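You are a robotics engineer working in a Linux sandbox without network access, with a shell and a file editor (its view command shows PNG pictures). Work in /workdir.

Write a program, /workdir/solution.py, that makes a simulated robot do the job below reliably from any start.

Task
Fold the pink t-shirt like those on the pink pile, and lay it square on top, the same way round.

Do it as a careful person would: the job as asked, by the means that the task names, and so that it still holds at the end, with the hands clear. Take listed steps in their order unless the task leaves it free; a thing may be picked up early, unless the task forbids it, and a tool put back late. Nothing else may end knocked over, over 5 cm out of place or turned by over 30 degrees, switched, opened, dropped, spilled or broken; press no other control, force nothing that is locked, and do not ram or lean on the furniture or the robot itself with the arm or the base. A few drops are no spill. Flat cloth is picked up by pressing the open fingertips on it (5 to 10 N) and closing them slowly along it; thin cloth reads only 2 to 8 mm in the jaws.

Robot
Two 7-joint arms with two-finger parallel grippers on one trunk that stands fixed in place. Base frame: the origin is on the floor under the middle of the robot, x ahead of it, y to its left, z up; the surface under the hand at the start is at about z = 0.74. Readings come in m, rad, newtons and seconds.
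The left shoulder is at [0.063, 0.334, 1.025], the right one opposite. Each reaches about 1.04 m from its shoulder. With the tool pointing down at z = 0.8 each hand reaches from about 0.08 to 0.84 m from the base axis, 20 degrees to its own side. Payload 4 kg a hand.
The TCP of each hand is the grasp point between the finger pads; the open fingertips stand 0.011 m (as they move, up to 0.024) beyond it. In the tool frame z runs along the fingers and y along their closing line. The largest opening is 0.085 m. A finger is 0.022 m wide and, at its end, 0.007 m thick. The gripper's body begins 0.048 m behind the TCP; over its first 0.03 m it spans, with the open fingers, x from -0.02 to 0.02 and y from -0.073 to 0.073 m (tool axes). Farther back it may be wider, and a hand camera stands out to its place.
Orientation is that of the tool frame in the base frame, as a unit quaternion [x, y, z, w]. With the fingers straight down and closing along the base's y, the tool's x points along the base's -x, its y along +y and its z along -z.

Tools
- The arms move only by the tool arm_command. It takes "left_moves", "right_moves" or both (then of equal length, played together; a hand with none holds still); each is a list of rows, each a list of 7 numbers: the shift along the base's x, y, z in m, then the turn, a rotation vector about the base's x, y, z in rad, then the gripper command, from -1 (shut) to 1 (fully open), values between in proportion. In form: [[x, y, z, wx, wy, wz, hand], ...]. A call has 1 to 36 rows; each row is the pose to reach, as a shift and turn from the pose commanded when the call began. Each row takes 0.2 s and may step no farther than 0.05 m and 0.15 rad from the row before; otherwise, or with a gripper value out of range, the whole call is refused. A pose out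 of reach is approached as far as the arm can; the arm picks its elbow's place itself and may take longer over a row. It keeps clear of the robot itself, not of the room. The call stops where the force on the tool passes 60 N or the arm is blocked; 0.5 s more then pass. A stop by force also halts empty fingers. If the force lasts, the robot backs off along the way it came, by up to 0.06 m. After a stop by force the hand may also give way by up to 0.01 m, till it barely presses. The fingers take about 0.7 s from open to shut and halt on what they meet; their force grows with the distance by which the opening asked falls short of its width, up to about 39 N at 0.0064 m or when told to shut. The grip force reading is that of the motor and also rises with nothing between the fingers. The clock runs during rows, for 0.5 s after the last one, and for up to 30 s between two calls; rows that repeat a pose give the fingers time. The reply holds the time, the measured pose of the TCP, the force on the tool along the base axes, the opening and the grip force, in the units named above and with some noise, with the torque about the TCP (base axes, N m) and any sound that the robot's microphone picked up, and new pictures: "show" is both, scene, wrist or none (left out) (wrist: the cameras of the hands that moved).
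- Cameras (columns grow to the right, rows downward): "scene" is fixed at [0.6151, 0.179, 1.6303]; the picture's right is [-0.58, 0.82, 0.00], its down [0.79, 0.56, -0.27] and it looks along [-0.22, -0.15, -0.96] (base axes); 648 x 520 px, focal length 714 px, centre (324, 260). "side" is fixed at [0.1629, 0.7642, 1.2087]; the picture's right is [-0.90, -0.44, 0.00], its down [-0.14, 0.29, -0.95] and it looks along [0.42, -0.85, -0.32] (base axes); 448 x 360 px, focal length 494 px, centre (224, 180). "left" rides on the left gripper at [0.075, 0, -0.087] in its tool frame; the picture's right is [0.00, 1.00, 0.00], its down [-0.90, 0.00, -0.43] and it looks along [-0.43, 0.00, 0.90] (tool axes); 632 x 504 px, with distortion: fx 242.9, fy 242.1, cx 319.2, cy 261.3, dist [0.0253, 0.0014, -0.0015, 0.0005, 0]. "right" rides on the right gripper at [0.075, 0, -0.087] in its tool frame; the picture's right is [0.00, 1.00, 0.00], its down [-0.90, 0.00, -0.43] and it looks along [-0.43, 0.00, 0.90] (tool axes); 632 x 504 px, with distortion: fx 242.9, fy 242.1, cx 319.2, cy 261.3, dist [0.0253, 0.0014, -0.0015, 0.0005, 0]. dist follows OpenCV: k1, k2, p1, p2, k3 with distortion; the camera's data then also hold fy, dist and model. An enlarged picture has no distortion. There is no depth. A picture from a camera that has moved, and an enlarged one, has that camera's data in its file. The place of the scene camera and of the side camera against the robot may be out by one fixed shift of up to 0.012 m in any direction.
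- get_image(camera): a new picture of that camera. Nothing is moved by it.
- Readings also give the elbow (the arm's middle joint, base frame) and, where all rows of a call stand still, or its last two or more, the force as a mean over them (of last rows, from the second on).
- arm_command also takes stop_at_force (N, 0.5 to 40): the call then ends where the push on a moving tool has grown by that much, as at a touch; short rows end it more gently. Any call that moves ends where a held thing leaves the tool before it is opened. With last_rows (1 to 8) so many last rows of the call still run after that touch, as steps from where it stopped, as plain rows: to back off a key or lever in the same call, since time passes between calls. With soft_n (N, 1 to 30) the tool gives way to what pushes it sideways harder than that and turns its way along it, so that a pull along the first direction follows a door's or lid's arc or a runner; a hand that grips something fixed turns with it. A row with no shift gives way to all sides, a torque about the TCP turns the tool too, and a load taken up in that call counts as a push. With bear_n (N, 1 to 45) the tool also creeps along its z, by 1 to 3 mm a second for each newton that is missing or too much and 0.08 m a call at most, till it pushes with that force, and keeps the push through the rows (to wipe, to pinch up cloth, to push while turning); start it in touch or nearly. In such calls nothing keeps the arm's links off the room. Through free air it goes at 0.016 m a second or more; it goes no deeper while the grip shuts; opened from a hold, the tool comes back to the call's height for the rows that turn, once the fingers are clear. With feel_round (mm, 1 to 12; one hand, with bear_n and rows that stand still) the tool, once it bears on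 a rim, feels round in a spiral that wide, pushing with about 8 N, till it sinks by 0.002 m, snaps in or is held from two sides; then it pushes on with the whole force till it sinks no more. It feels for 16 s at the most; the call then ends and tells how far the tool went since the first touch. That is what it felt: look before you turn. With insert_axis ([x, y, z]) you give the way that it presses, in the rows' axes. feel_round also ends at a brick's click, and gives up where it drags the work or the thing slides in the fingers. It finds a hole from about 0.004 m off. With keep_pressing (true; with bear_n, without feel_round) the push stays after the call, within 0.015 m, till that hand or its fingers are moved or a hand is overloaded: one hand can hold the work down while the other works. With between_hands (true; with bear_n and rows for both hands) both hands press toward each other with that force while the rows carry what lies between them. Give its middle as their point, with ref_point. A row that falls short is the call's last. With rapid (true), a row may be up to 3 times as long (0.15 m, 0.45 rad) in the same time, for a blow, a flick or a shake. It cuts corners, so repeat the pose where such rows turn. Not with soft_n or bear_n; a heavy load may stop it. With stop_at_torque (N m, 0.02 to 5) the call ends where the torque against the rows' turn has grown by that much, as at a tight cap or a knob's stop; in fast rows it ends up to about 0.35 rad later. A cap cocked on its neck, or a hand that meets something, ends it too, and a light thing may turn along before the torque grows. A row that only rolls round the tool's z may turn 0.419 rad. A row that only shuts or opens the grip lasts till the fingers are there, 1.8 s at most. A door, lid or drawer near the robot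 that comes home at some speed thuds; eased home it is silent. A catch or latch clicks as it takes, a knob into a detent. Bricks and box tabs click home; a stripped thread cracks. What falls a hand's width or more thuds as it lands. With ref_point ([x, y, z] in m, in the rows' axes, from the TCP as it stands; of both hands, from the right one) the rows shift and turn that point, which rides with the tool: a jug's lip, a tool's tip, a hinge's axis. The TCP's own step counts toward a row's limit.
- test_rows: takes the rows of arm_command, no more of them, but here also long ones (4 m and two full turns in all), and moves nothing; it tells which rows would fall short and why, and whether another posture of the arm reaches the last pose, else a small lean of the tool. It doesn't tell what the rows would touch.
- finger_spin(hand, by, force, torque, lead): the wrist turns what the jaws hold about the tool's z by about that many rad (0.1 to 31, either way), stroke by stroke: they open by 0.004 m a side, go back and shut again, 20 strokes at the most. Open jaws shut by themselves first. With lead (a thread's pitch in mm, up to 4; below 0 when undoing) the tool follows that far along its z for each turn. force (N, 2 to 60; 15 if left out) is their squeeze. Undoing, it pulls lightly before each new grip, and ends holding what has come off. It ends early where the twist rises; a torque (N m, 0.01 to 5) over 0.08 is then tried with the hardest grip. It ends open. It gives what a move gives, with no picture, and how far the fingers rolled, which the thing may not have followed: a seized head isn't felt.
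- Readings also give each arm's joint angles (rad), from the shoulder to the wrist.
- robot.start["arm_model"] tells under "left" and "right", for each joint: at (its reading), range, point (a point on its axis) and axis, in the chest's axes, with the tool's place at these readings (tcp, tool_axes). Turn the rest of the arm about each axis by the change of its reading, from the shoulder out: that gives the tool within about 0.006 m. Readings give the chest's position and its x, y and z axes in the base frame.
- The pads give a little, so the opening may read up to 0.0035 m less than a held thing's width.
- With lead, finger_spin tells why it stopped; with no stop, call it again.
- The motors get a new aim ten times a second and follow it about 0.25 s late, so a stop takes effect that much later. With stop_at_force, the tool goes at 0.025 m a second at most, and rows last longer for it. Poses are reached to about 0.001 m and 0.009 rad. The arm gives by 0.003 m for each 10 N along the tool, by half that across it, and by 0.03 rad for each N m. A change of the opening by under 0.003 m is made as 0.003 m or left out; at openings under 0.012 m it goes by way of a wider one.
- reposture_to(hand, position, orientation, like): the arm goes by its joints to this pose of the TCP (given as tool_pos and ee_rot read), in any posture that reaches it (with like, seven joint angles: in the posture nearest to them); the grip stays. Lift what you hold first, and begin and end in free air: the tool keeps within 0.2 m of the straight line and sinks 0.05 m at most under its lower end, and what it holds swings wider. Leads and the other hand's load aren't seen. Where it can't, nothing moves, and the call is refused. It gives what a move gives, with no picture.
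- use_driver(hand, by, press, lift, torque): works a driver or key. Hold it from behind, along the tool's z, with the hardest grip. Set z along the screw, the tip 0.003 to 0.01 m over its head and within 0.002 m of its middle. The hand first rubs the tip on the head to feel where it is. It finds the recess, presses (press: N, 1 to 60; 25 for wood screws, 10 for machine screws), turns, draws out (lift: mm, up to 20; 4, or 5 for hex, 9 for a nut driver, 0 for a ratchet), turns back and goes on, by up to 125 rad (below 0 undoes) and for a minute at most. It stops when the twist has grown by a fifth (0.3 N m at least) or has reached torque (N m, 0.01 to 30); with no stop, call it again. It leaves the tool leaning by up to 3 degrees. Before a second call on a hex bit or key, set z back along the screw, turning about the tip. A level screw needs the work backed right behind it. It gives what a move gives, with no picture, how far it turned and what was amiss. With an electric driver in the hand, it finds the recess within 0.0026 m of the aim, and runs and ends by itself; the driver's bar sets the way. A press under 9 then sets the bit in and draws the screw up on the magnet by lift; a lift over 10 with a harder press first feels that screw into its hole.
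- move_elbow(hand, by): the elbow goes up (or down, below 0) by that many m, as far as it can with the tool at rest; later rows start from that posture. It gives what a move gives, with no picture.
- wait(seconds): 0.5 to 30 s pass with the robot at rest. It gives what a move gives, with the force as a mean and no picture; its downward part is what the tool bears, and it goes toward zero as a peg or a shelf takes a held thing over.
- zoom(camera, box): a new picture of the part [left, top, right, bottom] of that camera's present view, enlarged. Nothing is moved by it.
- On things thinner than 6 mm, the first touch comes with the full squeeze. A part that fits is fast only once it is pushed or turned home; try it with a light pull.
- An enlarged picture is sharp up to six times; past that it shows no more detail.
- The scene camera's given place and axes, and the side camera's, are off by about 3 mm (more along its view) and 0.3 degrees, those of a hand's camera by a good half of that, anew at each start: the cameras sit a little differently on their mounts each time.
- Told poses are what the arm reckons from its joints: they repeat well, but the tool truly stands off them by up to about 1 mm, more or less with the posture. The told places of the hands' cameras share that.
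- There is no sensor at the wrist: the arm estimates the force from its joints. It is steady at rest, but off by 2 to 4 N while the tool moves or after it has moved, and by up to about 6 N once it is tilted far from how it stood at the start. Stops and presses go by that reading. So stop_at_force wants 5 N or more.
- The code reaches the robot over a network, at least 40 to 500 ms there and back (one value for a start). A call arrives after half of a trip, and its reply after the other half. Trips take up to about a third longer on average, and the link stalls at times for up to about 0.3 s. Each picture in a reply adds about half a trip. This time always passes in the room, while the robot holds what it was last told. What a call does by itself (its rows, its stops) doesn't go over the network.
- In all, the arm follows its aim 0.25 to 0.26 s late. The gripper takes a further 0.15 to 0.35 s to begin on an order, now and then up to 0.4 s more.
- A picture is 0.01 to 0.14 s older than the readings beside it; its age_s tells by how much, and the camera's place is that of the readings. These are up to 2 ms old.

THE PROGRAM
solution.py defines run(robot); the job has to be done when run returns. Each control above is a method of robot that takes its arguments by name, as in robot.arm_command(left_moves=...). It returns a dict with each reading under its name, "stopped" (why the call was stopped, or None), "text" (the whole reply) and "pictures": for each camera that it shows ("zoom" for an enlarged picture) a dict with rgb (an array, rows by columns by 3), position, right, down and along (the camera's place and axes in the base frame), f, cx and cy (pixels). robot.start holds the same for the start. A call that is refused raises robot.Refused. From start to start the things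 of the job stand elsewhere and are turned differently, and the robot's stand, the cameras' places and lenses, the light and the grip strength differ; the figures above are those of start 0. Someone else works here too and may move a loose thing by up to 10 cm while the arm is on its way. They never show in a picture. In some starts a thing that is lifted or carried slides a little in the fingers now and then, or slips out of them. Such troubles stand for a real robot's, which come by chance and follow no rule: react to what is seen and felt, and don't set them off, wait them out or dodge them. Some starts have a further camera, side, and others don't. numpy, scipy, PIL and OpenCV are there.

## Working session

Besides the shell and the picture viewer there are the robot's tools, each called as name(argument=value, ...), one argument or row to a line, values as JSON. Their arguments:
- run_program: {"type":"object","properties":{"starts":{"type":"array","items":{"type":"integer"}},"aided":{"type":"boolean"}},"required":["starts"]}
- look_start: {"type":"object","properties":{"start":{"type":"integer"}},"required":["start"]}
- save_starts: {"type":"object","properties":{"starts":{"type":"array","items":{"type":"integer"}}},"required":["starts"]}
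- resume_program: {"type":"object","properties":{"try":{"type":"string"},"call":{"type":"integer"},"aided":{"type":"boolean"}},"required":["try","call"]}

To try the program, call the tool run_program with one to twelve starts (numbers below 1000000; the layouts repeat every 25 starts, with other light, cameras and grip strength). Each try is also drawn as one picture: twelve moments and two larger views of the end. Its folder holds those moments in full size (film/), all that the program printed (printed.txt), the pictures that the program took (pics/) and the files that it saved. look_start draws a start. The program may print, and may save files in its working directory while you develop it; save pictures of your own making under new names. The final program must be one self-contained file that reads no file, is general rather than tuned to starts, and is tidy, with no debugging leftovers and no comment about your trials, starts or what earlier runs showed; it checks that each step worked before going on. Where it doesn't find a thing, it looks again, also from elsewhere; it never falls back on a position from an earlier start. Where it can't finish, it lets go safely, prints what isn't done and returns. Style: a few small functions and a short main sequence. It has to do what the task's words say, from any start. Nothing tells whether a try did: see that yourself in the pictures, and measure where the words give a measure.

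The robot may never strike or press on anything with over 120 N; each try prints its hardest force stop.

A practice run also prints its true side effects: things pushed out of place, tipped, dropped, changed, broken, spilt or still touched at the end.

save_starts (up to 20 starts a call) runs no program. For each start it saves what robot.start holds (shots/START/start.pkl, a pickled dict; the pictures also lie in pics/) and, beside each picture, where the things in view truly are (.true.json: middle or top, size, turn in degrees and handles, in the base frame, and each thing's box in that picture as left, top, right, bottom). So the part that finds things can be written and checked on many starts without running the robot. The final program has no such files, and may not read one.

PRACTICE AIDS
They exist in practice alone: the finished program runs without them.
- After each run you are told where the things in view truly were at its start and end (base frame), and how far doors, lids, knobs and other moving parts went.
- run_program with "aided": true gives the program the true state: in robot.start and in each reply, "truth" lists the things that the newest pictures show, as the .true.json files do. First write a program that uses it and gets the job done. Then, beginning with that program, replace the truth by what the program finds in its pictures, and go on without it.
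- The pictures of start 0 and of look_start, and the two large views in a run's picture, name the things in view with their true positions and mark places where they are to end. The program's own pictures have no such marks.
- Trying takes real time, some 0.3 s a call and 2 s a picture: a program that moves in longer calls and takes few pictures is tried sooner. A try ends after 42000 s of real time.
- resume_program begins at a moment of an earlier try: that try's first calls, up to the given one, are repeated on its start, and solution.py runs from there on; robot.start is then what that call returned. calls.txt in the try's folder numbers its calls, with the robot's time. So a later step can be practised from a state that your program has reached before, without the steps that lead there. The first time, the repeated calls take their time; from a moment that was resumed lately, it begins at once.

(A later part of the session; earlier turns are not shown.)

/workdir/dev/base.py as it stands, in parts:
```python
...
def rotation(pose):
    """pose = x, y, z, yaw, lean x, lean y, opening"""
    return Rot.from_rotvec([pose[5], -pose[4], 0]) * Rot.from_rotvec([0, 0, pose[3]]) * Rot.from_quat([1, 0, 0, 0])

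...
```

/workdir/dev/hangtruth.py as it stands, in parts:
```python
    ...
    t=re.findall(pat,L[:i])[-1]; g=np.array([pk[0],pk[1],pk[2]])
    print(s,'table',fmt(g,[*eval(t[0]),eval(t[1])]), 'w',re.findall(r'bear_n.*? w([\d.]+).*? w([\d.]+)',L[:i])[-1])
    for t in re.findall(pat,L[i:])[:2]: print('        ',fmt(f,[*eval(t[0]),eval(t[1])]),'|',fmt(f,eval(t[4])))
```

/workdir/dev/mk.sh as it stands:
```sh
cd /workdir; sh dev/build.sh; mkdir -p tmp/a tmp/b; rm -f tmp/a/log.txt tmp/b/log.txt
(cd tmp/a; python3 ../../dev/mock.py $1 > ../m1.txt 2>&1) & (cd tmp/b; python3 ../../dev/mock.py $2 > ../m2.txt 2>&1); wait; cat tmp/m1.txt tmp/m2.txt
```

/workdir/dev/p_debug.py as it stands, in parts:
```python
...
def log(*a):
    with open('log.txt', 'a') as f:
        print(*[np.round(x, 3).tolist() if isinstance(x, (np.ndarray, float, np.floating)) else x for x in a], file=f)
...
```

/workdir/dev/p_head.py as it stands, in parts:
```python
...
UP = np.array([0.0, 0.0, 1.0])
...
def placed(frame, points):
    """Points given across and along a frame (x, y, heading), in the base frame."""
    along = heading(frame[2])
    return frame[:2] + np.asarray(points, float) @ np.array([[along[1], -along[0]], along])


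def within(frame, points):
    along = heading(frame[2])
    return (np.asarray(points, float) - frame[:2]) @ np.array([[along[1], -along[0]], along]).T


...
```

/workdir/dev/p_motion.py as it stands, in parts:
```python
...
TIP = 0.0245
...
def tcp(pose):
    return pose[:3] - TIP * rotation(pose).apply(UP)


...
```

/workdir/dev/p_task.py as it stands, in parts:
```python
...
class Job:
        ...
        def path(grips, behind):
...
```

View /workdir/runs/017_start107/film.png

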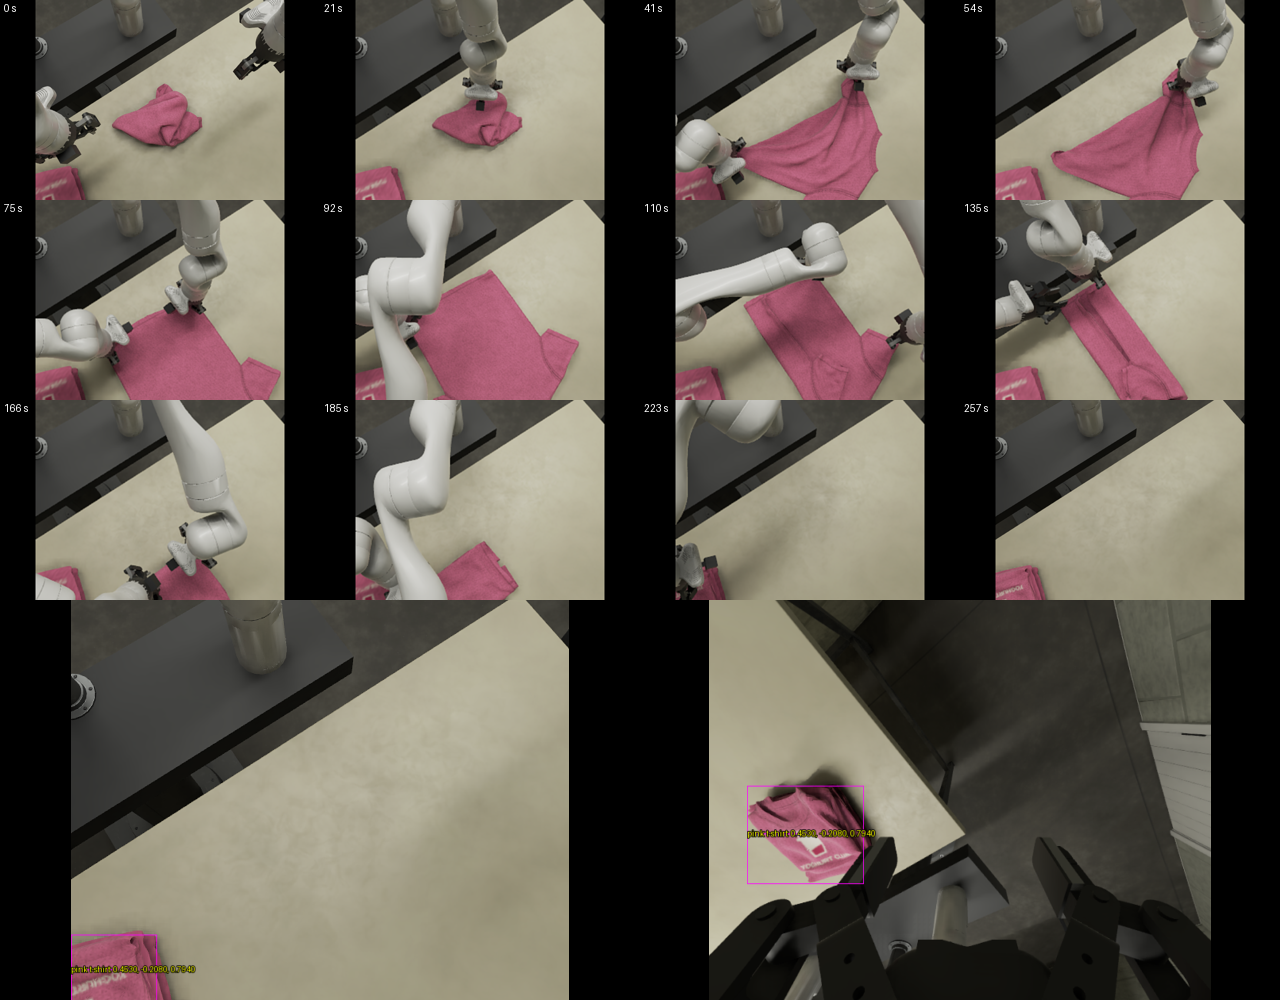

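```bash
cd /workdir && cat > dev/grips.py <<'EOF'
import re,glob,sys,numpy as np
sys.path.insert(0,'/workdir'); from solution import *
rows=[]
for run in sys.argv[1:]:
  for d in sorted(glob.glob(f'/workdir/runs/{run}_*')):
    L=open(d+'/log.txt').read()
    for m in re.finditer(r'^grip \S+ \S+ (\[.*?\]) (\[.*?\])',L,re.M):
        calls=re.findall(r'^#\d+ t=(\S+) .*',L[:m.start()],re.M); line=re.findall(r'^#.*bear_n.*',L[:m.start()],re.M)[-1]
        nxt=re.search(r'^#\d+ t=.*',L[m.end():],re.M).group(0); w2=re.findall(r' w([\d.]+)',nxt)
        pk=eval(re.findall(r'^packet (\[[^]]*\]) (\[[^]]*\])',L[:m.start()],re.M)[-1][0]); sz=eval(re.findall(r'^packet (\[[^]]*\]) (\[[^]]*\])',L[:m.start()],re.M)[-1][1])
        for k,(p,F,w) in enumerate(re.findall(r':(\[.*?\]) F(\[.*?\]) w([\d.]+)',line)):
            o=eval(m.group(k+1)); lean=np.hypot(*o[1:]); tip=np.array(eval(p))+TIP*rotation(np.array([0,0,0,*o,0])).apply(UP)
            rows.append((float(w),w2[k],d[-12:].replace('_start',' '),'lr'[k],'lean %.1f'%lean,'low %.4f'%(tip[2]-.011*np.sin(lean)-.74),'F',F,'dt %.1f'%(float(calls[-1])-float(calls[-2])),np.round(within(np.array(pk),tip[:2])-(0,sz[1]/2),3),round(sz[0]/2,3)))
for r in sorted(rows,key=lambda r:r[0]): print(*r)
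EOF
python3 dev/grips.py 015 017
```

```text
0.0023 0.0021 017 108 l lean 0.8 low 0.0064 F [0.9, -0.2, 6.3] dt 2.2 [-0.059 -0.035] 0.095
0.0025 0.0015 017 123 l lean 0.1 low 0.0048 F [-0.5, -0.5, 7.1] dt 1.9 [-0.083 -0.055] 0.097
0.0029 0.0021 s/015 4 l lean 0.6 low 0.0064 F [-1.3, 2.0, 6.1] dt 2.0 [-0.058 -0.027] 0.099
0.0036 0.0029 017 106 l lean 0.6 low 0.0063 F [-0.4, 6.2, 10.1] dt 1.8 [-0.057 -0.028] 0.097
0.004 0.0033 017 120 r lean 0.9 low 0.0049 F [-2.7, 0.0, 3.1] dt 2.0 [ 0.061 -0.03 ] 0.091
0.0043 0.0039 /015 24 l lean 0.8 low 0.0067 F [-3.8, 2.5, 2.9] dt 2.0 [-0.06  -0.028] 0.1
0.0045 0.0036 017 103 r lean 0.0 low 0.0093 F [-1.3, 1.3, 6.8] dt 1.9 [ 0.071 -0.026] 0.093
0.005 0.005 /015 22 l lean 0.6 low 0.0056 F [-1.1, 2.1, 11.3] dt 2.0 [-0.057 -0.028] 0.094
0.005 0.0036 017 120 l lean 0.1 low 0.0063 F [1.9, -0.9, 5.6] dt 2.0 [-0.063 -0.034] 0.091
0.0051 0.0049 s/015 2 l lean 0.9 low 0.0055 F [2.4, 5.7, 12.6] dt 1.8 [-0.065 -0.029] 0.096
0.0051 0.0041 s/015 2 r lean 0.4 low 0.0055 F [-1.0, 2.7, 7.8] dt 1.8 [ 0.087 -0.025] 0.096
0.0051 0.0045 s/015 9 l lean 0.7 low 0.0057 F [-0.1, -0.5, 6.9] dt 1.8 [-0.055 -0.027] 0.096
0.0051 0.0045 017 114 l lean 0.1 low 0.0061 F [0.1, -2.5, 6.1] dt 1.8 [-0.077 -0.037] 0.096
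0.0051 0.0048 017 114 r lean 0.3 low 0.0064 F [-0.3, -1.5, 7.7] dt 1.8 [ 0.067 -0.028] 0.096
0.0052 0.0044 017 108 r lean 0.3 low 0.0053 F [-1.8, 1.0, 5.9] dt 2.2 [ 0.083 -0.027] 0.095
0.0053 0.0044 017 117 l lean 0.0 low 0.0061 F [2.0, -2.7, 6.5] dt 2.1 [-0.077 -0.035] 0.092
0.0055 0.0048 s/015 0 l lean 0.0 low 0.0076 F [0.2, -1.6, 5.8] dt 1.7 [-0.07  -0.031] 0.092
0.0055 0.0051 /015 24 r lean 0.4 low 0.0070 F [-0.8, 0.7, 6.9] dt 2.0 [ 0.084 -0.028] 0.1
0.0055 0.0048 017 117 r lean 0.8 low 0.0051 F [-2.2, -0.9, 7.0] dt 2.1 [ 0.07 -0.03] 0.092
0.0056 0.0053 017 103 l lean 0.6 low 0.0066 F [-1.3, 2.2, 6.9] dt 1.9 [-0.059 -0.031] 0.093
0.0057 0.0048 017 116 r lean 0.9 low 0.0057 F [0.1, -4.2, 11.7] dt 1.9 [ 0.062 -0.026] 0.094
0.0058 0.005 /015 21 l lean 0.6 low 0.0065 F [-1.0, 2.2, 8.6] dt 2.0 [-0.058 -0.029] 0.098
0.0059 0.0049 /015 10 l lean 0.1 low 0.0061 F [-2.1, -3.9, 8.2] dt 1.8 [-0.067 -0.03 ] 0.097
0.006 0.0055 s/015 0 r lean 0.6 low 0.0066 F [-0.1, 1.2, 6.8] dt 1.7 [ 0.059 -0.028] 0.092
0.006 0.0056 /015 13 l lean 0.0 low 0.0078 F [0.5, -0.9, 7.5] dt 1.9 [-0.071 -0.027] 0.095
0.006 0.0056 /015 13 r lean 0.6 low 0.0053 F [0.8, -3.0, 8.6] dt 1.9 [ 0.058 -0.031] 0.095
0.006 0.0057 s/015 5 l lean 0.0 low 0.0078 F [-0.6, -1.4, 8.7] dt 1.7 [-0.071 -0.032] 0.101
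0.006 0.0057 s/015 5 r lean 0.6 low 0.0066 F [0.8, -0.1, 6.2] dt 1.7 [ 0.058 -0.03 ] 0.101
0.006 0.0053 s/015 7 l lean 0.0 low 0.0071 F [-2.1, -2.7, 6.9] dt 1.9 [-0.073 -0.03 ] 0.098
0.006 0.0052 017 104 l lean 0.5 low 0.0061 F [1.4, 0.3, 8.2] dt 2.0 [-0.067 -0.032] 0.098
0.006 0.0055 017 123 r lean 0.5 low 0.0071 F [-0.4, -0.4, 7.0] dt 1.9 [ 0.068 -0.035] 0.097
0.0061 0.0047 s/015 4 r lean 0.0 low 0.0085 F [-1.1, 1.6, 6.1] dt 2.0 [ 0.071 -0.033] 0.099
0.0061 0.0049 017 107 l lean 0.0 low 0.0061 F [0.2, -2.7, 6.5] dt 1.8 [-0.081 -0.033] 0.092
0.0061 0.0057 017 116 l lean 0.1 low 0.0065 F [0.8, -2.4, 6.6] dt 1.9 [-0.065 -0.034] 0.094
0.0063 0.0056 /015 10 r lean 0.9 low 0.0066 F [-0.4, -1.9, 6.1] dt 1.8 [ 0.06  -0.029] 0.097
0.0063 0.0057 s/015 9 r lean 0.2 low 0.0062 F [-1.8, 3.0, 5.5] dt 1.8 [ 0.078 -0.03 ] 0.096
0.0065 0.0053 s/015 1 l lean 0.7 low 0.0061 F [1.4, 4.1, 11.3] dt 1.8 [-0.057 -0.03 ] 0.095
0.0065 0.0055 017 106 r lean 0.0 low 0.0081 F [1.1, 0.3, 6.1] dt 1.8 [ 0.07  -0.031] 0.097
0.0065 0.0055 017 118 r lean 0.9 low 0.0068 F [0.7, -1.4, 4.1] dt 2.3 [ 0.058 -0.028] 0.092
0.0065 0.0051 017 119 l lean 0.0 low 0.0064 F [-1.0, -3.0, 7.3] dt 2.0 [-0.084 -0.036] 0.091
0.0068 0.0065 s/015 1 r lean 0.2 low 0.0070 F [-0.4, 3.0, 7.5] dt 1.8 [ 0.079 -0.029] 0.095
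0.0068 0.0065 /015 21 r lean 0.0 low 0.0078 F [0.0, 0.4, 5.3] dt 2.0 [ 0.071 -0.028] 0.098
0.0068 0.0056 017 104 r lean 0.1 low 0.0059 F [0.7, 1.4, 6.0] dt 2.0 [ 0.083 -0.033] 0.098
0.0068 0.0061 017 118 l lean 0.5 low 0.0074 F [-4.8, -2.5, 7.0] dt 2.3 [-0.09  -0.036] 0.092
0.0068 0.0068 017 119 r lean 0.4 low 0.0038 F [-0.4, -3.7, 9.9] dt 2.0 [ 0.067 -0.034] 0.091
0.0069 0.006 s/015 7 r lean 0.6 low 0.0065 F [0.5, -1.0, 6.5] dt 1.9 [ 0.059 -0.03 ] 0.098
0.0072 0.0061 017 107 r lean 0.4 low 0.0056 F [0.8, -4.5, 7.2] dt 1.8 [ 0.066 -0.033] 0.092
0.0076 0.0073 /015 22 r lean 0.1 low 0.0062 F [0.5, 0.8, 5.3] dt 2.0 [ 0.075 -0.035] 0.094
```

```bash
cd /workdir && cat > dev/half.py <<'EOF'
import re,glob,sys,numpy as np
sys.path.insert(0,'/workdir'); from solution import *
T=r'truth (\[\[.*?\]\]) (\[.*?\]) ([\d.]+) ([\d.]+) (\[\[.*\]\])'
for run in sys.argv[1:]:
  for d in sorted(glob.glob(f'/workdir/runs/{run}_*')):
    L=open(d+'/log.txt').read(); m=list(re.finditer(r'^fold (.*)',L,re.M))[-1]
    f=np.array(eval(re.findall(r'^frame (\[[^]]*\])',L[:m.start()],re.M)[-1])); P=np.array([eval(x) for x in re.findall(r'\[.*?\]',m.group(1))])
    rest=L[m.end():]; rel=re.search(r'rows=1 \| (.*)',rest).group(0); got=np.array([eval(x) for x in re.findall(r'[lr]:(\[.*?\])',rel)])
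    pk=re.search(r'^packet (\[[^]]*\]) (\[[^]]*\])',rest,re.M); p,sz=np.array(eval(pk.group(1))),eval(pk.group(2))
    n0=eval(re.findall(T,L[:m.start()])[-1][1]); t=re.findall(T,rest[:pk.start()])[-1]; n1=eval(t[1])
    w=re.findall(r' w([\d.]+)',re.findall(r'^#.*bear_n.*',L[:m.start()],re.M)[-1])
    mm=lambda x:np.round(np.array(x)*1000).astype(int).tolist()
    print(d[-12:],'x %.2f'%f[0],'grip v',mm(within(f,P[:2,:2])[:,1]),'to',mm(within(f,P[2:,:2])[:,1]),'short',mm([np.linalg.norm(got-tcp(q),axis=1).min() for q in P[2:]]),'lean',np.round(P[2:,4:6],1).tolist(),w,'neck',mm(within(f,[n0[:2],n1[:2]])[:,1]),'fold edge',mm(within(f,placed(p,(0,sz[1]/2)))[1]),'hem',mm(within(f,np.array(eval(t[0]))[:2,:2])[:,1]))
EOF
python3 dev/half.py 015 017; grep -h "^costs\|^swing" runs/017_start{116,117,120,118,107}/log.txt | cut -c1-150
```

```text
s/015_start0 x 0.82 grip v [-459, -440] to [12, -7] short [3, 2] lean [[0.3, -0.2], [0.2, 1.1]] ['0.0032', '0.0023'] neck [-13, 0] fold edge -215 hem [4, 28]
s/015_start1 x 0.73 grip v [-454, -448] to [8, 1] short [3, 3] lean [[-0.0, -0.5], [-0.1, 0.8]] ['0.0024', '0.0024'] neck [-9, 13] fold edge -208 hem [13, 4]
/015_start10 x 0.73 grip v [-449, -463] to [3, 17] short [2, 4] lean [[0.0, -1.0], [0.1, 0.8]] ['0.0018', '0.0024'] neck [-9, 26] fold edge -202 hem [40, -4]
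/015_start13 x 0.79 grip v [-454, -444] to [8, -1] short [3, 4] lean [[0.1, -0.3], [0.1, 1.1]] ['0.0032', '0.0036'] neck [-10, -1] fold edge -212 hem [28, 43]
s/015_start2 x 0.84 grip v [-451, -449] to [5, 2] short [2, 4] lean [[0.3, -0.3], [0.3, 0.4]] ['0.0027', '0.0035'] neck [-12, 12] fold edge -201 hem [31, 40]
/015_start21 x 0.73 grip v [-431, -458] to [-15, 12] short [4, 2] lean [[-0.1, -0.9], [-0.0, 0.1]] ['0.004', '0.0036'] neck [-15, 9] fold edge -204 hem [46, -7]
/015_start22 x 0.79 grip v [-452, -453] to [5, 6] short [3, 2] lean [[0.2, -0.2], [0.1, 1.0]] ['0.0036', '0.0026'] neck [-6, 6] fold edge -213 hem [32, 26]
/015_start24 x 0.89 grip v [-444, -454] to [-3, 9] short [3, 4] lean [[0.5, -0.2], [0.5, 0.5]] ['0.0031', '0.0027'] neck [-13, -9] fold edge -216 hem [34, 31]
s/015_start4 x 0.85 grip v [-445, -458] to [-3, 10] short [5, 4] lean [[0.4, -0.9], [0.3, 0.2]] ['0.0055', '0.0036'] neck [-17, 2] fold edge -199 hem [55, 50]
s/015_start5 x 0.84 grip v [-453, -462] to [6, 16] short [2, 3] lean [[0.3, -0.1], [0.5, 1.0]] ['0.0033', '0.0027'] neck [-5, 8] fold edge -211 hem [38, -5]
s/015_start7 x 0.74 grip v [-449, -452] to [2, 6] short [1, 3] lean [[-0.0, 0.1], [0.0, 1.1]] ['0.0028', '0.0028'] neck [-7, 3] fold edge -209 hem [40, 30]
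s/015_start9 x 0.83 grip v [-448, -463] to [1, 15] short [4, 4] lean [[0.3, -0.2], [0.3, 1.0]] ['0.0033', '0.0036'] neck [-13, 7] fold edge -204 hem [48, 20]
017_start103 x 0.73 grip v [-450, -453] to [4, 6] short [3, 4] lean [[-0.1, -0.7], [-0.1, 0.6]] ['0.0025', '0.0031'] neck [-14, 15] fold edge -201 hem [55, 10]
017_start104 x 0.84 grip v [-448, -453] to [0, 6] short [7, 4] lean [[0.4, -0.9], [0.2, 0.2]] ['0.004', '0.0048'] neck [-7, 8] fold edge -204 hem [47, 35]
017_start106 x 0.74 grip v [-449, -457] to [2, 11] short [1, 3] lean [[-0.1, -0.6], [-0.0, 0.5]] ['0.0024', '0.0029'] neck [-10, 10] fold edge -213 hem [34, 21]
017_start107 x 0.74 grip v [-457, -464] to [9, 17] short [2, 4] lean [[-0.0, 0.1], [0.1, 1.2]] ['0.0035', '0.0035'] neck [-11, 4] fold edge -202 hem [46, 44]
017_start108 x 0.88 grip v [-451, -459] to [3, 11] short [4, 4] lean [[0.5, -0.3], [0.4, 0.7]] ['0.0036', '0.0029'] neck [-7, 32] fold edge -199 hem [41, 31]
017_start114 x 0.79 grip v [-450, -451] to [2, 4] short [3, 3] lean [[0.1, -0.1], [0.2, 1.1]] ['0.0032', '0.004'] neck [-8, 17] fold edge -206 hem [35, 31]
017_start116 x 0.73 grip v [-447, -450] to [0, 4] short [2, 3] lean [[-0.1, -0.2], [-0.0, 0.9]] ['0.0023', '0.0023'] neck [-8, 10] fold edge -219 hem [17, 6]
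017_start117 x 0.74 grip v [-461, -462] to [13, 16] short [3, 2] lean [[-0.0, 0.1], [0.1, 1.2]] ['0.0029', '0.0035'] neck [-11, 3] fold edge -210 hem [48, 21]
017_start118 x 0.84 grip v [-450, -459] to [3, 12] short [4, 3] lean [[0.3, -0.7], [0.3, 0.4]] ['0.0025', '0.0032'] neck [-10, 13] fold edge -203 hem [38, 12]
017_start119 x 0.79 grip v [-452, -448] to [5, 1] short [3, 4] lean [[0.1, -0.0], [0.3, 1.0]] ['0.0017', '0.0031'] neck [-12, 5] fold edge -215 hem [26, -54]
017_start120 x 0.78 grip v [-443, -455] to [-4, 9] short [3, 3] lean [[0.1, -0.1], [0.2, 1.2]] ['0.0043', '0.0026'] neck [-10, 21] fold edge -204 hem [37, 16]
017_start123 x 0.89 grip v [-453, -450] to [6, 4] short [3, 1] lean [[0.5, -0.2], [0.5, 0.8]] ['0.0032', '0.0027'] neck [-8, 10] fold edge -210 hem [35, 28]
swing 1.6 0.06 [6.4, 5.8, 5.6, 7.4, 6.5, 9.3, 5.3, 6.5, 4.8, 4.3, 4.0, 3.6, 3.5, 3.4, 3.6, 5.2, 4.4, 4.0]
costs [0.0, 0.32, 0.43, 0.02, 0.01, 0.36] last [-1.373, 0.941, -0.034] [2.424, 0.144, 1.229]
costs [0.28, 0.0, 0.2, 0.2] last [-1.268, 0.447, -0.061] [2.098, -0.043, 0.973]
swing 1.6 0.12 [6.2, 6.5, 8.9, 5.9, 8.5, 6.2, 6.4, 9.2, 7.6, 4.7, 3.9, 3.2, 2.7, 2.6, 2.2, 2.5, 2.2, 3.0]
costs [0.15, 0.15, 0.34, 0.62, 0.16, 0.24] last [-1.065, 0.592, 0.129] [2.207, 0.114, 0.957]
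costs [0.2, 0.15, 0.15, 0.15] last [-1.035, 0.369, 0.154] [2.117, -0.018, 0.88]
swing 1.6 0.12 [9.8, 7.6, 7.9, 8.0, 8.1, 11.3, 6.5, 7.9, 11.0, 4.7, 4.5, 4.1, 3.7, 3.0, 2.7, 4.3, 2.7, 3.1]
costs [0.2, 0.28, 0.27, 0.22, 0.21, 0.28] last [-1.17, 0.735, 0.026] [2.247, 0.159, 1.059]
costs [0.2, 0.2, 0.2, 0.2] last [-1.119, 0.422, 0.042] [2.119, -0.084, 1.043]
swing 1.3 0 [13.3, 12.7, 13.5, 13.5, 11.3, 10.6, 11.6, 10.4, 10.1, 9.0, 11.5, 12.1, 9.4, 9.6, 13.5, 10.3, 9.9, 10.2]
costs [0.44, 0.88, 0.95, 0.98, 1.05, 2.28] last [0.745, 1.226, -0.744] [1.848, 1.114, 0.652]
costs [1.52, 0.84, 0.36, 0.24] last [1.175, 1.229, 0.328] [1.874, 0.878, 0.862]
swing 1.6 0 [5.8, 5.9, 5.9, 5.3, 6.7, 7.2, 5.3, 6.7, 8.0, 3.4, 3.0, 3.4, 2.3, 2.9, 2.4, 3.8, 3.8, 4.2]
costs [0.04, 0.44, 0.11, 0.22, 0.49, 0.0] last [1.219, 0.417, -0.35] [1.428, 0.6, 0.467]
costs [0.0, 0.0, 0.12, 0.16] last [1.27, 0.006, -0.006] [1.271, 0.117, 0.381]
```

```bash
cd /workdir && wc -l dev/p_*.py solution.py && cat dev/build.sh
```

```text
    42 dev/p_debug.py
    74 dev/p_head.py
   285 dev/p_motion.py
   567 dev/p_task.py
     7 dev/p_var.py
   225 dev/p_vision.py
  1200 solution.py
  2400 total
cd /workdir; cat dev/p_head.py dev/p_vision.py dev/p_motion.py dev/p_task.py dev/p_debug.py dev/p_var.py > solution.py
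```

```bash
cd /workdir && cat dev/p_head.py dev/p_vision.py
```

```text
"""Shake out the pink t-shirt, fold it like those on the pile and lay it on top."""
import contextlib

import cv2
import numpy as np
from scipy import ndimage, optimize
from scipy.spatial.transform import Rotation

HANDS = ('left', 'right')
OTHER = {'left': 'right', 'right': 'left'}
SIDE = {'left': 1.0, 'right': -1.0}
SHOULDER = {h: np.array([0.063, 0.334 * SIDE[h], 1.025]) for h in HANDS}
UPPER_ARM, FOREARM, WRIST_TO_TCP = 0.421, 0.315, 0.31
OPEN, PINCH = 0.085, 0.04
TABLE = 0.74
UP = np.array([0.0, 0.0, 1.0])

# The top view's grid in the base frame.
CELL, ORIGIN, GRID = 0.002, np.array([0.1, -1.1]), (520, 1050)

# Half of the t-shirt's outline: across from its middle, and up from its collar.
PATTERN = np.array([(0, -0.019), (0.03, -0.014), (0.0575, 0), (0.067, -0.01), (0.15, -0.047), (0.21, -0.088),
                    (0.269, -0.136), (0.209, -0.2245), (0.168, -0.205), (0.165, -0.475), (0, -0.475)])
FOLDED = np.array([0.205, 0.232])


class Setback(Exception):
    """A step did not work out; the job goes on from a fresh look."""


def unit(v):
    return np.asarray(v, float) / (np.linalg.norm(v) + 1e-12)


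def heading(a):
    return np.array([np.cos(a), np.sin(a)])


def angle(v):
    return np.arctan2(v[1], v[0])


def wrap(a, period=2 * np.pi):
    return (a + period / 2) % period - period / 2


def placed(frame, points):
    """Points given across and along a frame (x, y, heading), in the base frame."""
    along = heading(frame[2])
    return frame[:2] + np.asarray(points, float) @ np.array([[along[1], -along[0]], along])


def within(frame, points):
    along = heading(frame[2])
    return (np.asarray(points, float) - frame[:2]) @ np.array([[along[1], -along[0]], along]).T


def both_halves(half):
    return np.vstack([half[::-1] * [-1, 1], half])


def spaced(corners, step):
    """Points along a chain of straight lines, and the normals to their left."""
    points, normals = [], []
    for a, b in zip(corners[:-1], corners[1:]):
        count = int(round(np.linalg.norm(b - a) / step))
        points += [a + (b - a) * (k + 0.5) / count for k in range(count)]
        normals += [heading(angle(b - a) + np.pi / 2)] * count
    return np.array(points), np.array(normals)


def rectangle(size):
    return np.array([(-1, 1), (1, 1), (1, -1), (-1, -1), (-1, 1)]) * size / 2


# ---------------------------------------------------------------- seeing

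def to_cell(points):
    return (np.asarray(points) - ORIGIN) / CELL


def cells_of(mask):
    return np.argwhere(mask) * CELL + ORIGIN


def lookup(field, points):
    return ndimage.map_coordinates(field, np.moveaxis(to_cell(points), -1, 0), order=1, mode='nearest')


def polygon(corners):
    mask = np.zeros(GRID, np.uint8)
    return cv2.fillPoly(mask, [np.round(to_cell(corners)[:, ::-1] * 8).astype(np.int32)], 1, shift=3) > 0


def depth_in(mask):
    """Distance to the mask's edge, positive inside."""
    inside, outside = (cv2.distanceTransform(m.astype(np.uint8), cv2.DIST_L2, 5) for m in (mask, ~mask))
    return np.where(mask, inside - 0.5, 0.5 - outside).clip(-500, 500) * CELL


def largest(mask):
    labels, count = ndimage.label(mask)
    return labels == 1 + np.argmax(np.bincount(labels.ravel())[1:]) if count else mask


def contour(mask):
    chains, _ = cv2.findContours(mask.astype(np.uint8), cv2.RETR_EXTERNAL, cv2.CHAIN_APPROX_NONE)
    return max(chains, key=len)[:, 0, ::-1] * CELL + ORIGIN


def area(mask):
    return mask.sum() * CELL ** 2


def from_above(picture, z):
    """A hand camera's picture laid on the plane at height z, and how well it shows each cell."""
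    axes = np.array([picture['right'], picture['down'], picture['along']], np.float32)
    cells = np.moveaxis(np.indices(GRID), 0, -1) * CELL + ORIGIN
    rays = (np.dstack([cells, np.full(GRID, z)]) - picture['position']).astype(np.float32)
    x, y, depth = np.moveaxis(rays @ axes.T, -1, 0)
    x, y = (np.clip(v / np.maximum(depth, 1e-3), -3, 3) for v in (x, y))
    k1, k2, p1, p2, k3 = picture.get('dist', np.zeros(5))
    r2 = x * x + y * y
    radial = 1 + r2 * (k1 + r2 * (k2 + r2 * k3))
    column = picture['cx'] + picture['f'] * (x * radial + 2 * p1 * x * y + p2 * (r2 + 2 * x * x))
    row = picture['cy'] + picture.get('fy', picture['f']) * (y * radial + p1 * (r2 + 2 * y * y) + 2 * p2 * x * y)
    clear_of_fingers = y < 0.13
    seen = (depth > 0.05) & (column > 2) & (column < picture['rgb'].shape[1] - 3) & (row > 2) & clear_of_fingers
    rgb = cv2.remap(picture['rgb'].astype(np.float32), column.astype(np.float32), row.astype(np.float32),
                    cv2.INTER_LINEAR)
    return cv2.GaussianBlur(rgb, (0, 0), 0.7), seen * np.abs(rays[..., 2]) / np.linalg.norm(rays, axis=2)


def pinkness(rgb):
    return (rgb[..., 0] + rgb[..., 2] - 2 * rgb[..., 1]) / (rgb.sum(axis=-1) + 30)


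def hidden_by(pile, eye, z):
    """The cells at height z that the pile (x, y, heading, top) covers for an eye."""
    base = placed(pile, rectangle(FOLDED + 0.04))
    top = eye[:2] + (base - eye[:2]) * (eye[2] - z) / (eye[2] - pile[3])
    return polygon(cv2.convexHull(np.vstack([base, top]).astype(np.float32))[:, 0])


class View:
    """Where pink cloth lies, pieced together from pictures."""

    def __init__(self, pictures, z=TABLE + 0.005, pile=None):
        best, self.pink = np.zeros(GRID), np.zeros(GRID, bool)
        for picture in pictures:
            rgb, quality = from_above(picture, z)
            if pile is not None:
                quality[hidden_by(pile, picture['position'], z)] = 0
            self.pink = np.where(quality > best, pinkness(rgb) > 0.115, self.pink)
            best = np.maximum(best, quality)
        self.seen = best > 0
        self.cloth = ndimage.binary_opening(ndimage.binary_fill_holes(self.pink))
        self.printed = self.cloth & ~self.pink


def find_table(pictures):
    """The convex patch of table colour around the pink things."""
    found = np.zeros(GRID, bool)
    for picture in pictures:
        rgb, quality = from_above(picture, TABLE)
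        away = -depth_in(ndimage.binary_opening((pinkness(rgb) > 0.115) & (quality > 0), iterations=4))
        around = (away > 0.02) & (away < 0.05) & (quality > 0)
        if around.any():
            ratio = rgb / np.median(rgb[around], axis=0)
            smooth = ndimage.gaussian_gradient_magnitude(np.log(rgb.sum(axis=2) + 10), 2) < 0.02
            alike = (ratio.min(axis=2) > 0.6) & (np.ptp(ratio, axis=2) < 0.16) & smooth & (quality > 0)
            labels, _ = ndimage.label(ndimage.binary_opening(alike, iterations=3))
            votes = np.bincount(labels[around], minlength=2)[1:]
            found |= ndimage.binary_dilation(labels == 1 + np.argmax(votes), iterations=3)
    if not found.any():
        raise Setback('the table is not in sight')
    return polygon(cv2.convexHull(cells_of(found).astype(np.float32))[:, 0])


def misfit(depth, points, normals):
    """How far each point of an outline lies from a cloth's edge that faces the same way."""
    return np.max([np.abs(lookup(depth, points + normals * by) + by) for by in (-0.008, 0.008)], axis=0)


def outline_cost(depth, frames, points, normals, tolerance):
    """For each frame, the mean misfit of an outline that is laid in it."""
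    frames = np.atleast_2d(frames)
    turns = np.array([[np.sin(frames[:, 2]), -np.cos(frames[:, 2])], heading(frames[:, 2])])
    spots, faces = (np.einsum('pi,ijf->fpj', v, turns) for v in (points, normals))
    return np.minimum(misfit(depth, spots + frames[:, None, :2], faces), tolerance).mean(axis=1)


def fit_outline(mask, corners, tolerance=0.015, near=None):
    """The frame that lays an outline best on the mask's edge, anywhere or near a given frame, and its mean misfit."""
    depth, (points, normals) = depth_in(mask), spaced(corners, 0.008)
    guesses = [near]
    if near is None:
        edge = np.vstack([chain[::4, 0, ::-1] for chain in cv2.findContours(
            mask.astype(np.uint8), cv2.RETR_EXTERNAL, cv2.CHAIN_APPROX_NONE)[0]]) * CELL + ORIGIN
        facing = angle([-lookup(slope, edge) for slope in np.gradient(ndimage.gaussian_filter(depth, 4))])
        frames = np.array([(*(spot - placed(np.array([0, 0, turn]), point)), turn)
                           for spot, face in zip(edge, facing) for point, normal in zip(points[::7], normals[::7])
                           for turn in face - angle(normal) + np.pi / 2 + np.array([-0.1, 0.1])])
        guesses = frames[np.argsort(outline_cost(depth, frames, points[::3], normals[::3], tolerance))[:16]]
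    steps = np.vstack([np.zeros(3), np.diag([0.008, 0.008, 0.04])])
    best = min((optimize.minimize(lambda frame: outline_cost(depth, frame, points, normals, tolerance)[0], guess,
                                  method='Nelder-Mead', options={'initial_simplex': guess + steps, 'xatol': 3e-4})
                for guess in guesses), key=lambda fit: fit.fun)
    return np.array([*best.x[:2], wrap(best.x[2])]), best.fun


def box_around(mask, way=0.0):
    """The frame and size of the least rectangle around a mask, headed as nearly as can be along a direction."""
    middle, size, turn = cv2.minAreaRect(cells_of(mask).astype(np.float32))
    quarters = np.round(wrap(way - np.radians(turn + 90)) / (np.pi / 2))
    return (np.array([*middle, wrap(np.radians(turn + 90) + quarters * np.pi / 2)]),
            np.array(size[::-1] if quarters % 2 else size) + CELL)


def find_folded(view):
    """The frame of a folded t-shirt, headed for its collar: the print lies away from that."""
    if area(view.cloth) > 0.03:
        frame, error = fit_outline(view.cloth, rectangle(np.full(2, FOLDED.mean())), 0.02)
        core = (depth_in(view.cloth) > 0.07) & polygon(placed(frame, rectangle(FOLDED - 0.08)))
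        mask = view.cloth & (depth_in(core) > -0.078)
        if error < 0.014 and area(view.printed & mask) > 4e-4:
            return box_around(mask, angle(box_around(mask)[0][:2] - cells_of(view.printed & mask).mean(axis=0)))[0]
    raise Setback('the pile is not in sight')


def height_of_print(pictures, frame):
    """The height at which two pictures agree on the print inside a frame."""
    patch = polygon(placed(frame, rectangle(FOLDED - 0.05)))
    low, high = TABLE, TABLE + 0.1
    for _ in range(2):
        heights = np.linspace(low, high, 9)
        scores = [np.corrcoef([pinkness(from_above(p, z)[0][patch]) for p in pictures])[0, 1] for z in heights]
        z = heights[np.argmax(scores)]
        low, high = z - 0.01, z + 0.01
    return z


def end_toward(mask, spot):
    """The point of a heap that is nearest to a spot beyond it, and the heading in which it sticks out."""
    cells = cells_of(mask)
    tip = cells[np.argmin(np.linalg.norm(cells - spot, axis=1))]
    return tip, angle(tip - cells[np.linalg.norm(cells - tip, axis=1) < 0.04].mean(axis=0))


def sleeve_like(mask):
    """The end of a heap that stands out most between notches, as a sleeve does, and its heading."""
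    beyond = -depth_in(depth_in(mask) > min(0.035, 0.8 * depth_in(mask).max())) - 0.035
    notches = (depth_in(depth_in(mask) > -0.04) > 0.042) & ~mask
    labels, count = ndimage.label(mask & (beyond > 0.004))
    found = [(0, *end_toward(mask, SHOULDER['left'][:2]))]
    for part in (labels == label for label in range(1, count + 1)):
        if area(part) > 1e-4:
            cells, out = cells_of(part), beyond[part]
            tip, root = cells[out > out.max() - 0.006].mean(axis=0), cells[out < out.min() + 0.004].mean(axis=0)
            root = root if np.linalg.norm(tip - root) > 0.005 else cells_of(mask).mean(axis=0)
            found.append((area(part) * (area(notches & (depth_in(part) > -0.03)) + 2e-5), tip, angle(tip - root)))
    return max(found, key=lambda end: end[0])[1:]


def farthest(mask, near, way, radius):
    """The point of the mask's edge, within a radius of a place, that lies farthest along a direction."""
    edge = contour(mask)
    edge = edge[np.linalg.norm(edge - near, axis=1) < radius]
    if not len(edge):
        raise Setback('a corner of the t-shirt is not where it belongs')
    return edge[np.argmax(edge @ way)]


def edge_near(mask, point, way):
    """Where the mask's edge crosses the line through a point, going along a direction."""
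    steps = np.arange(-0.05, 0.05, 0.001)
    inside = lookup(mask.astype(float), point + steps[:, None] * way) > 0.5
    if not inside.any():
        raise Setback('an edge of the t-shirt is not where it belongs')
    return point + steps[inside].max() * way


def shows_front(view, frame):
    return area(view.printed & polygon(placed(frame, rectangle(np.array([0.18, 0.18])) + (0, -0.16)))) > 2e-4


def matches(mask, frame, corners):
    """The share of a stretch of the outline that lies on the mask's edge."""
    points, normals = spaced(corners, 0.004)
    return np.mean(misfit(depth_in(mask), placed(frame, points), placed(frame, normals) - frame[:2]) < 0.015)


def bulge(edge):
    """The point of an outline that sticks out farthest from the left or right side, and by how much."""
    beside = np.abs(edge[:, 1]) < 0.1
    sides = [np.median(edge[beside & (edge[:, 0] * side > 0), 0]) for side in (-1, 1)]
    beyond = np.maximum(sides[0] - edge[:, 0], edge[:, 0] - sides[1])
    widest = edge[np.argmax(beyond)]
    return np.median(edge[np.abs(edge[:, 0] - widest[0]) < 0.004], axis=0), beyond.max()
```

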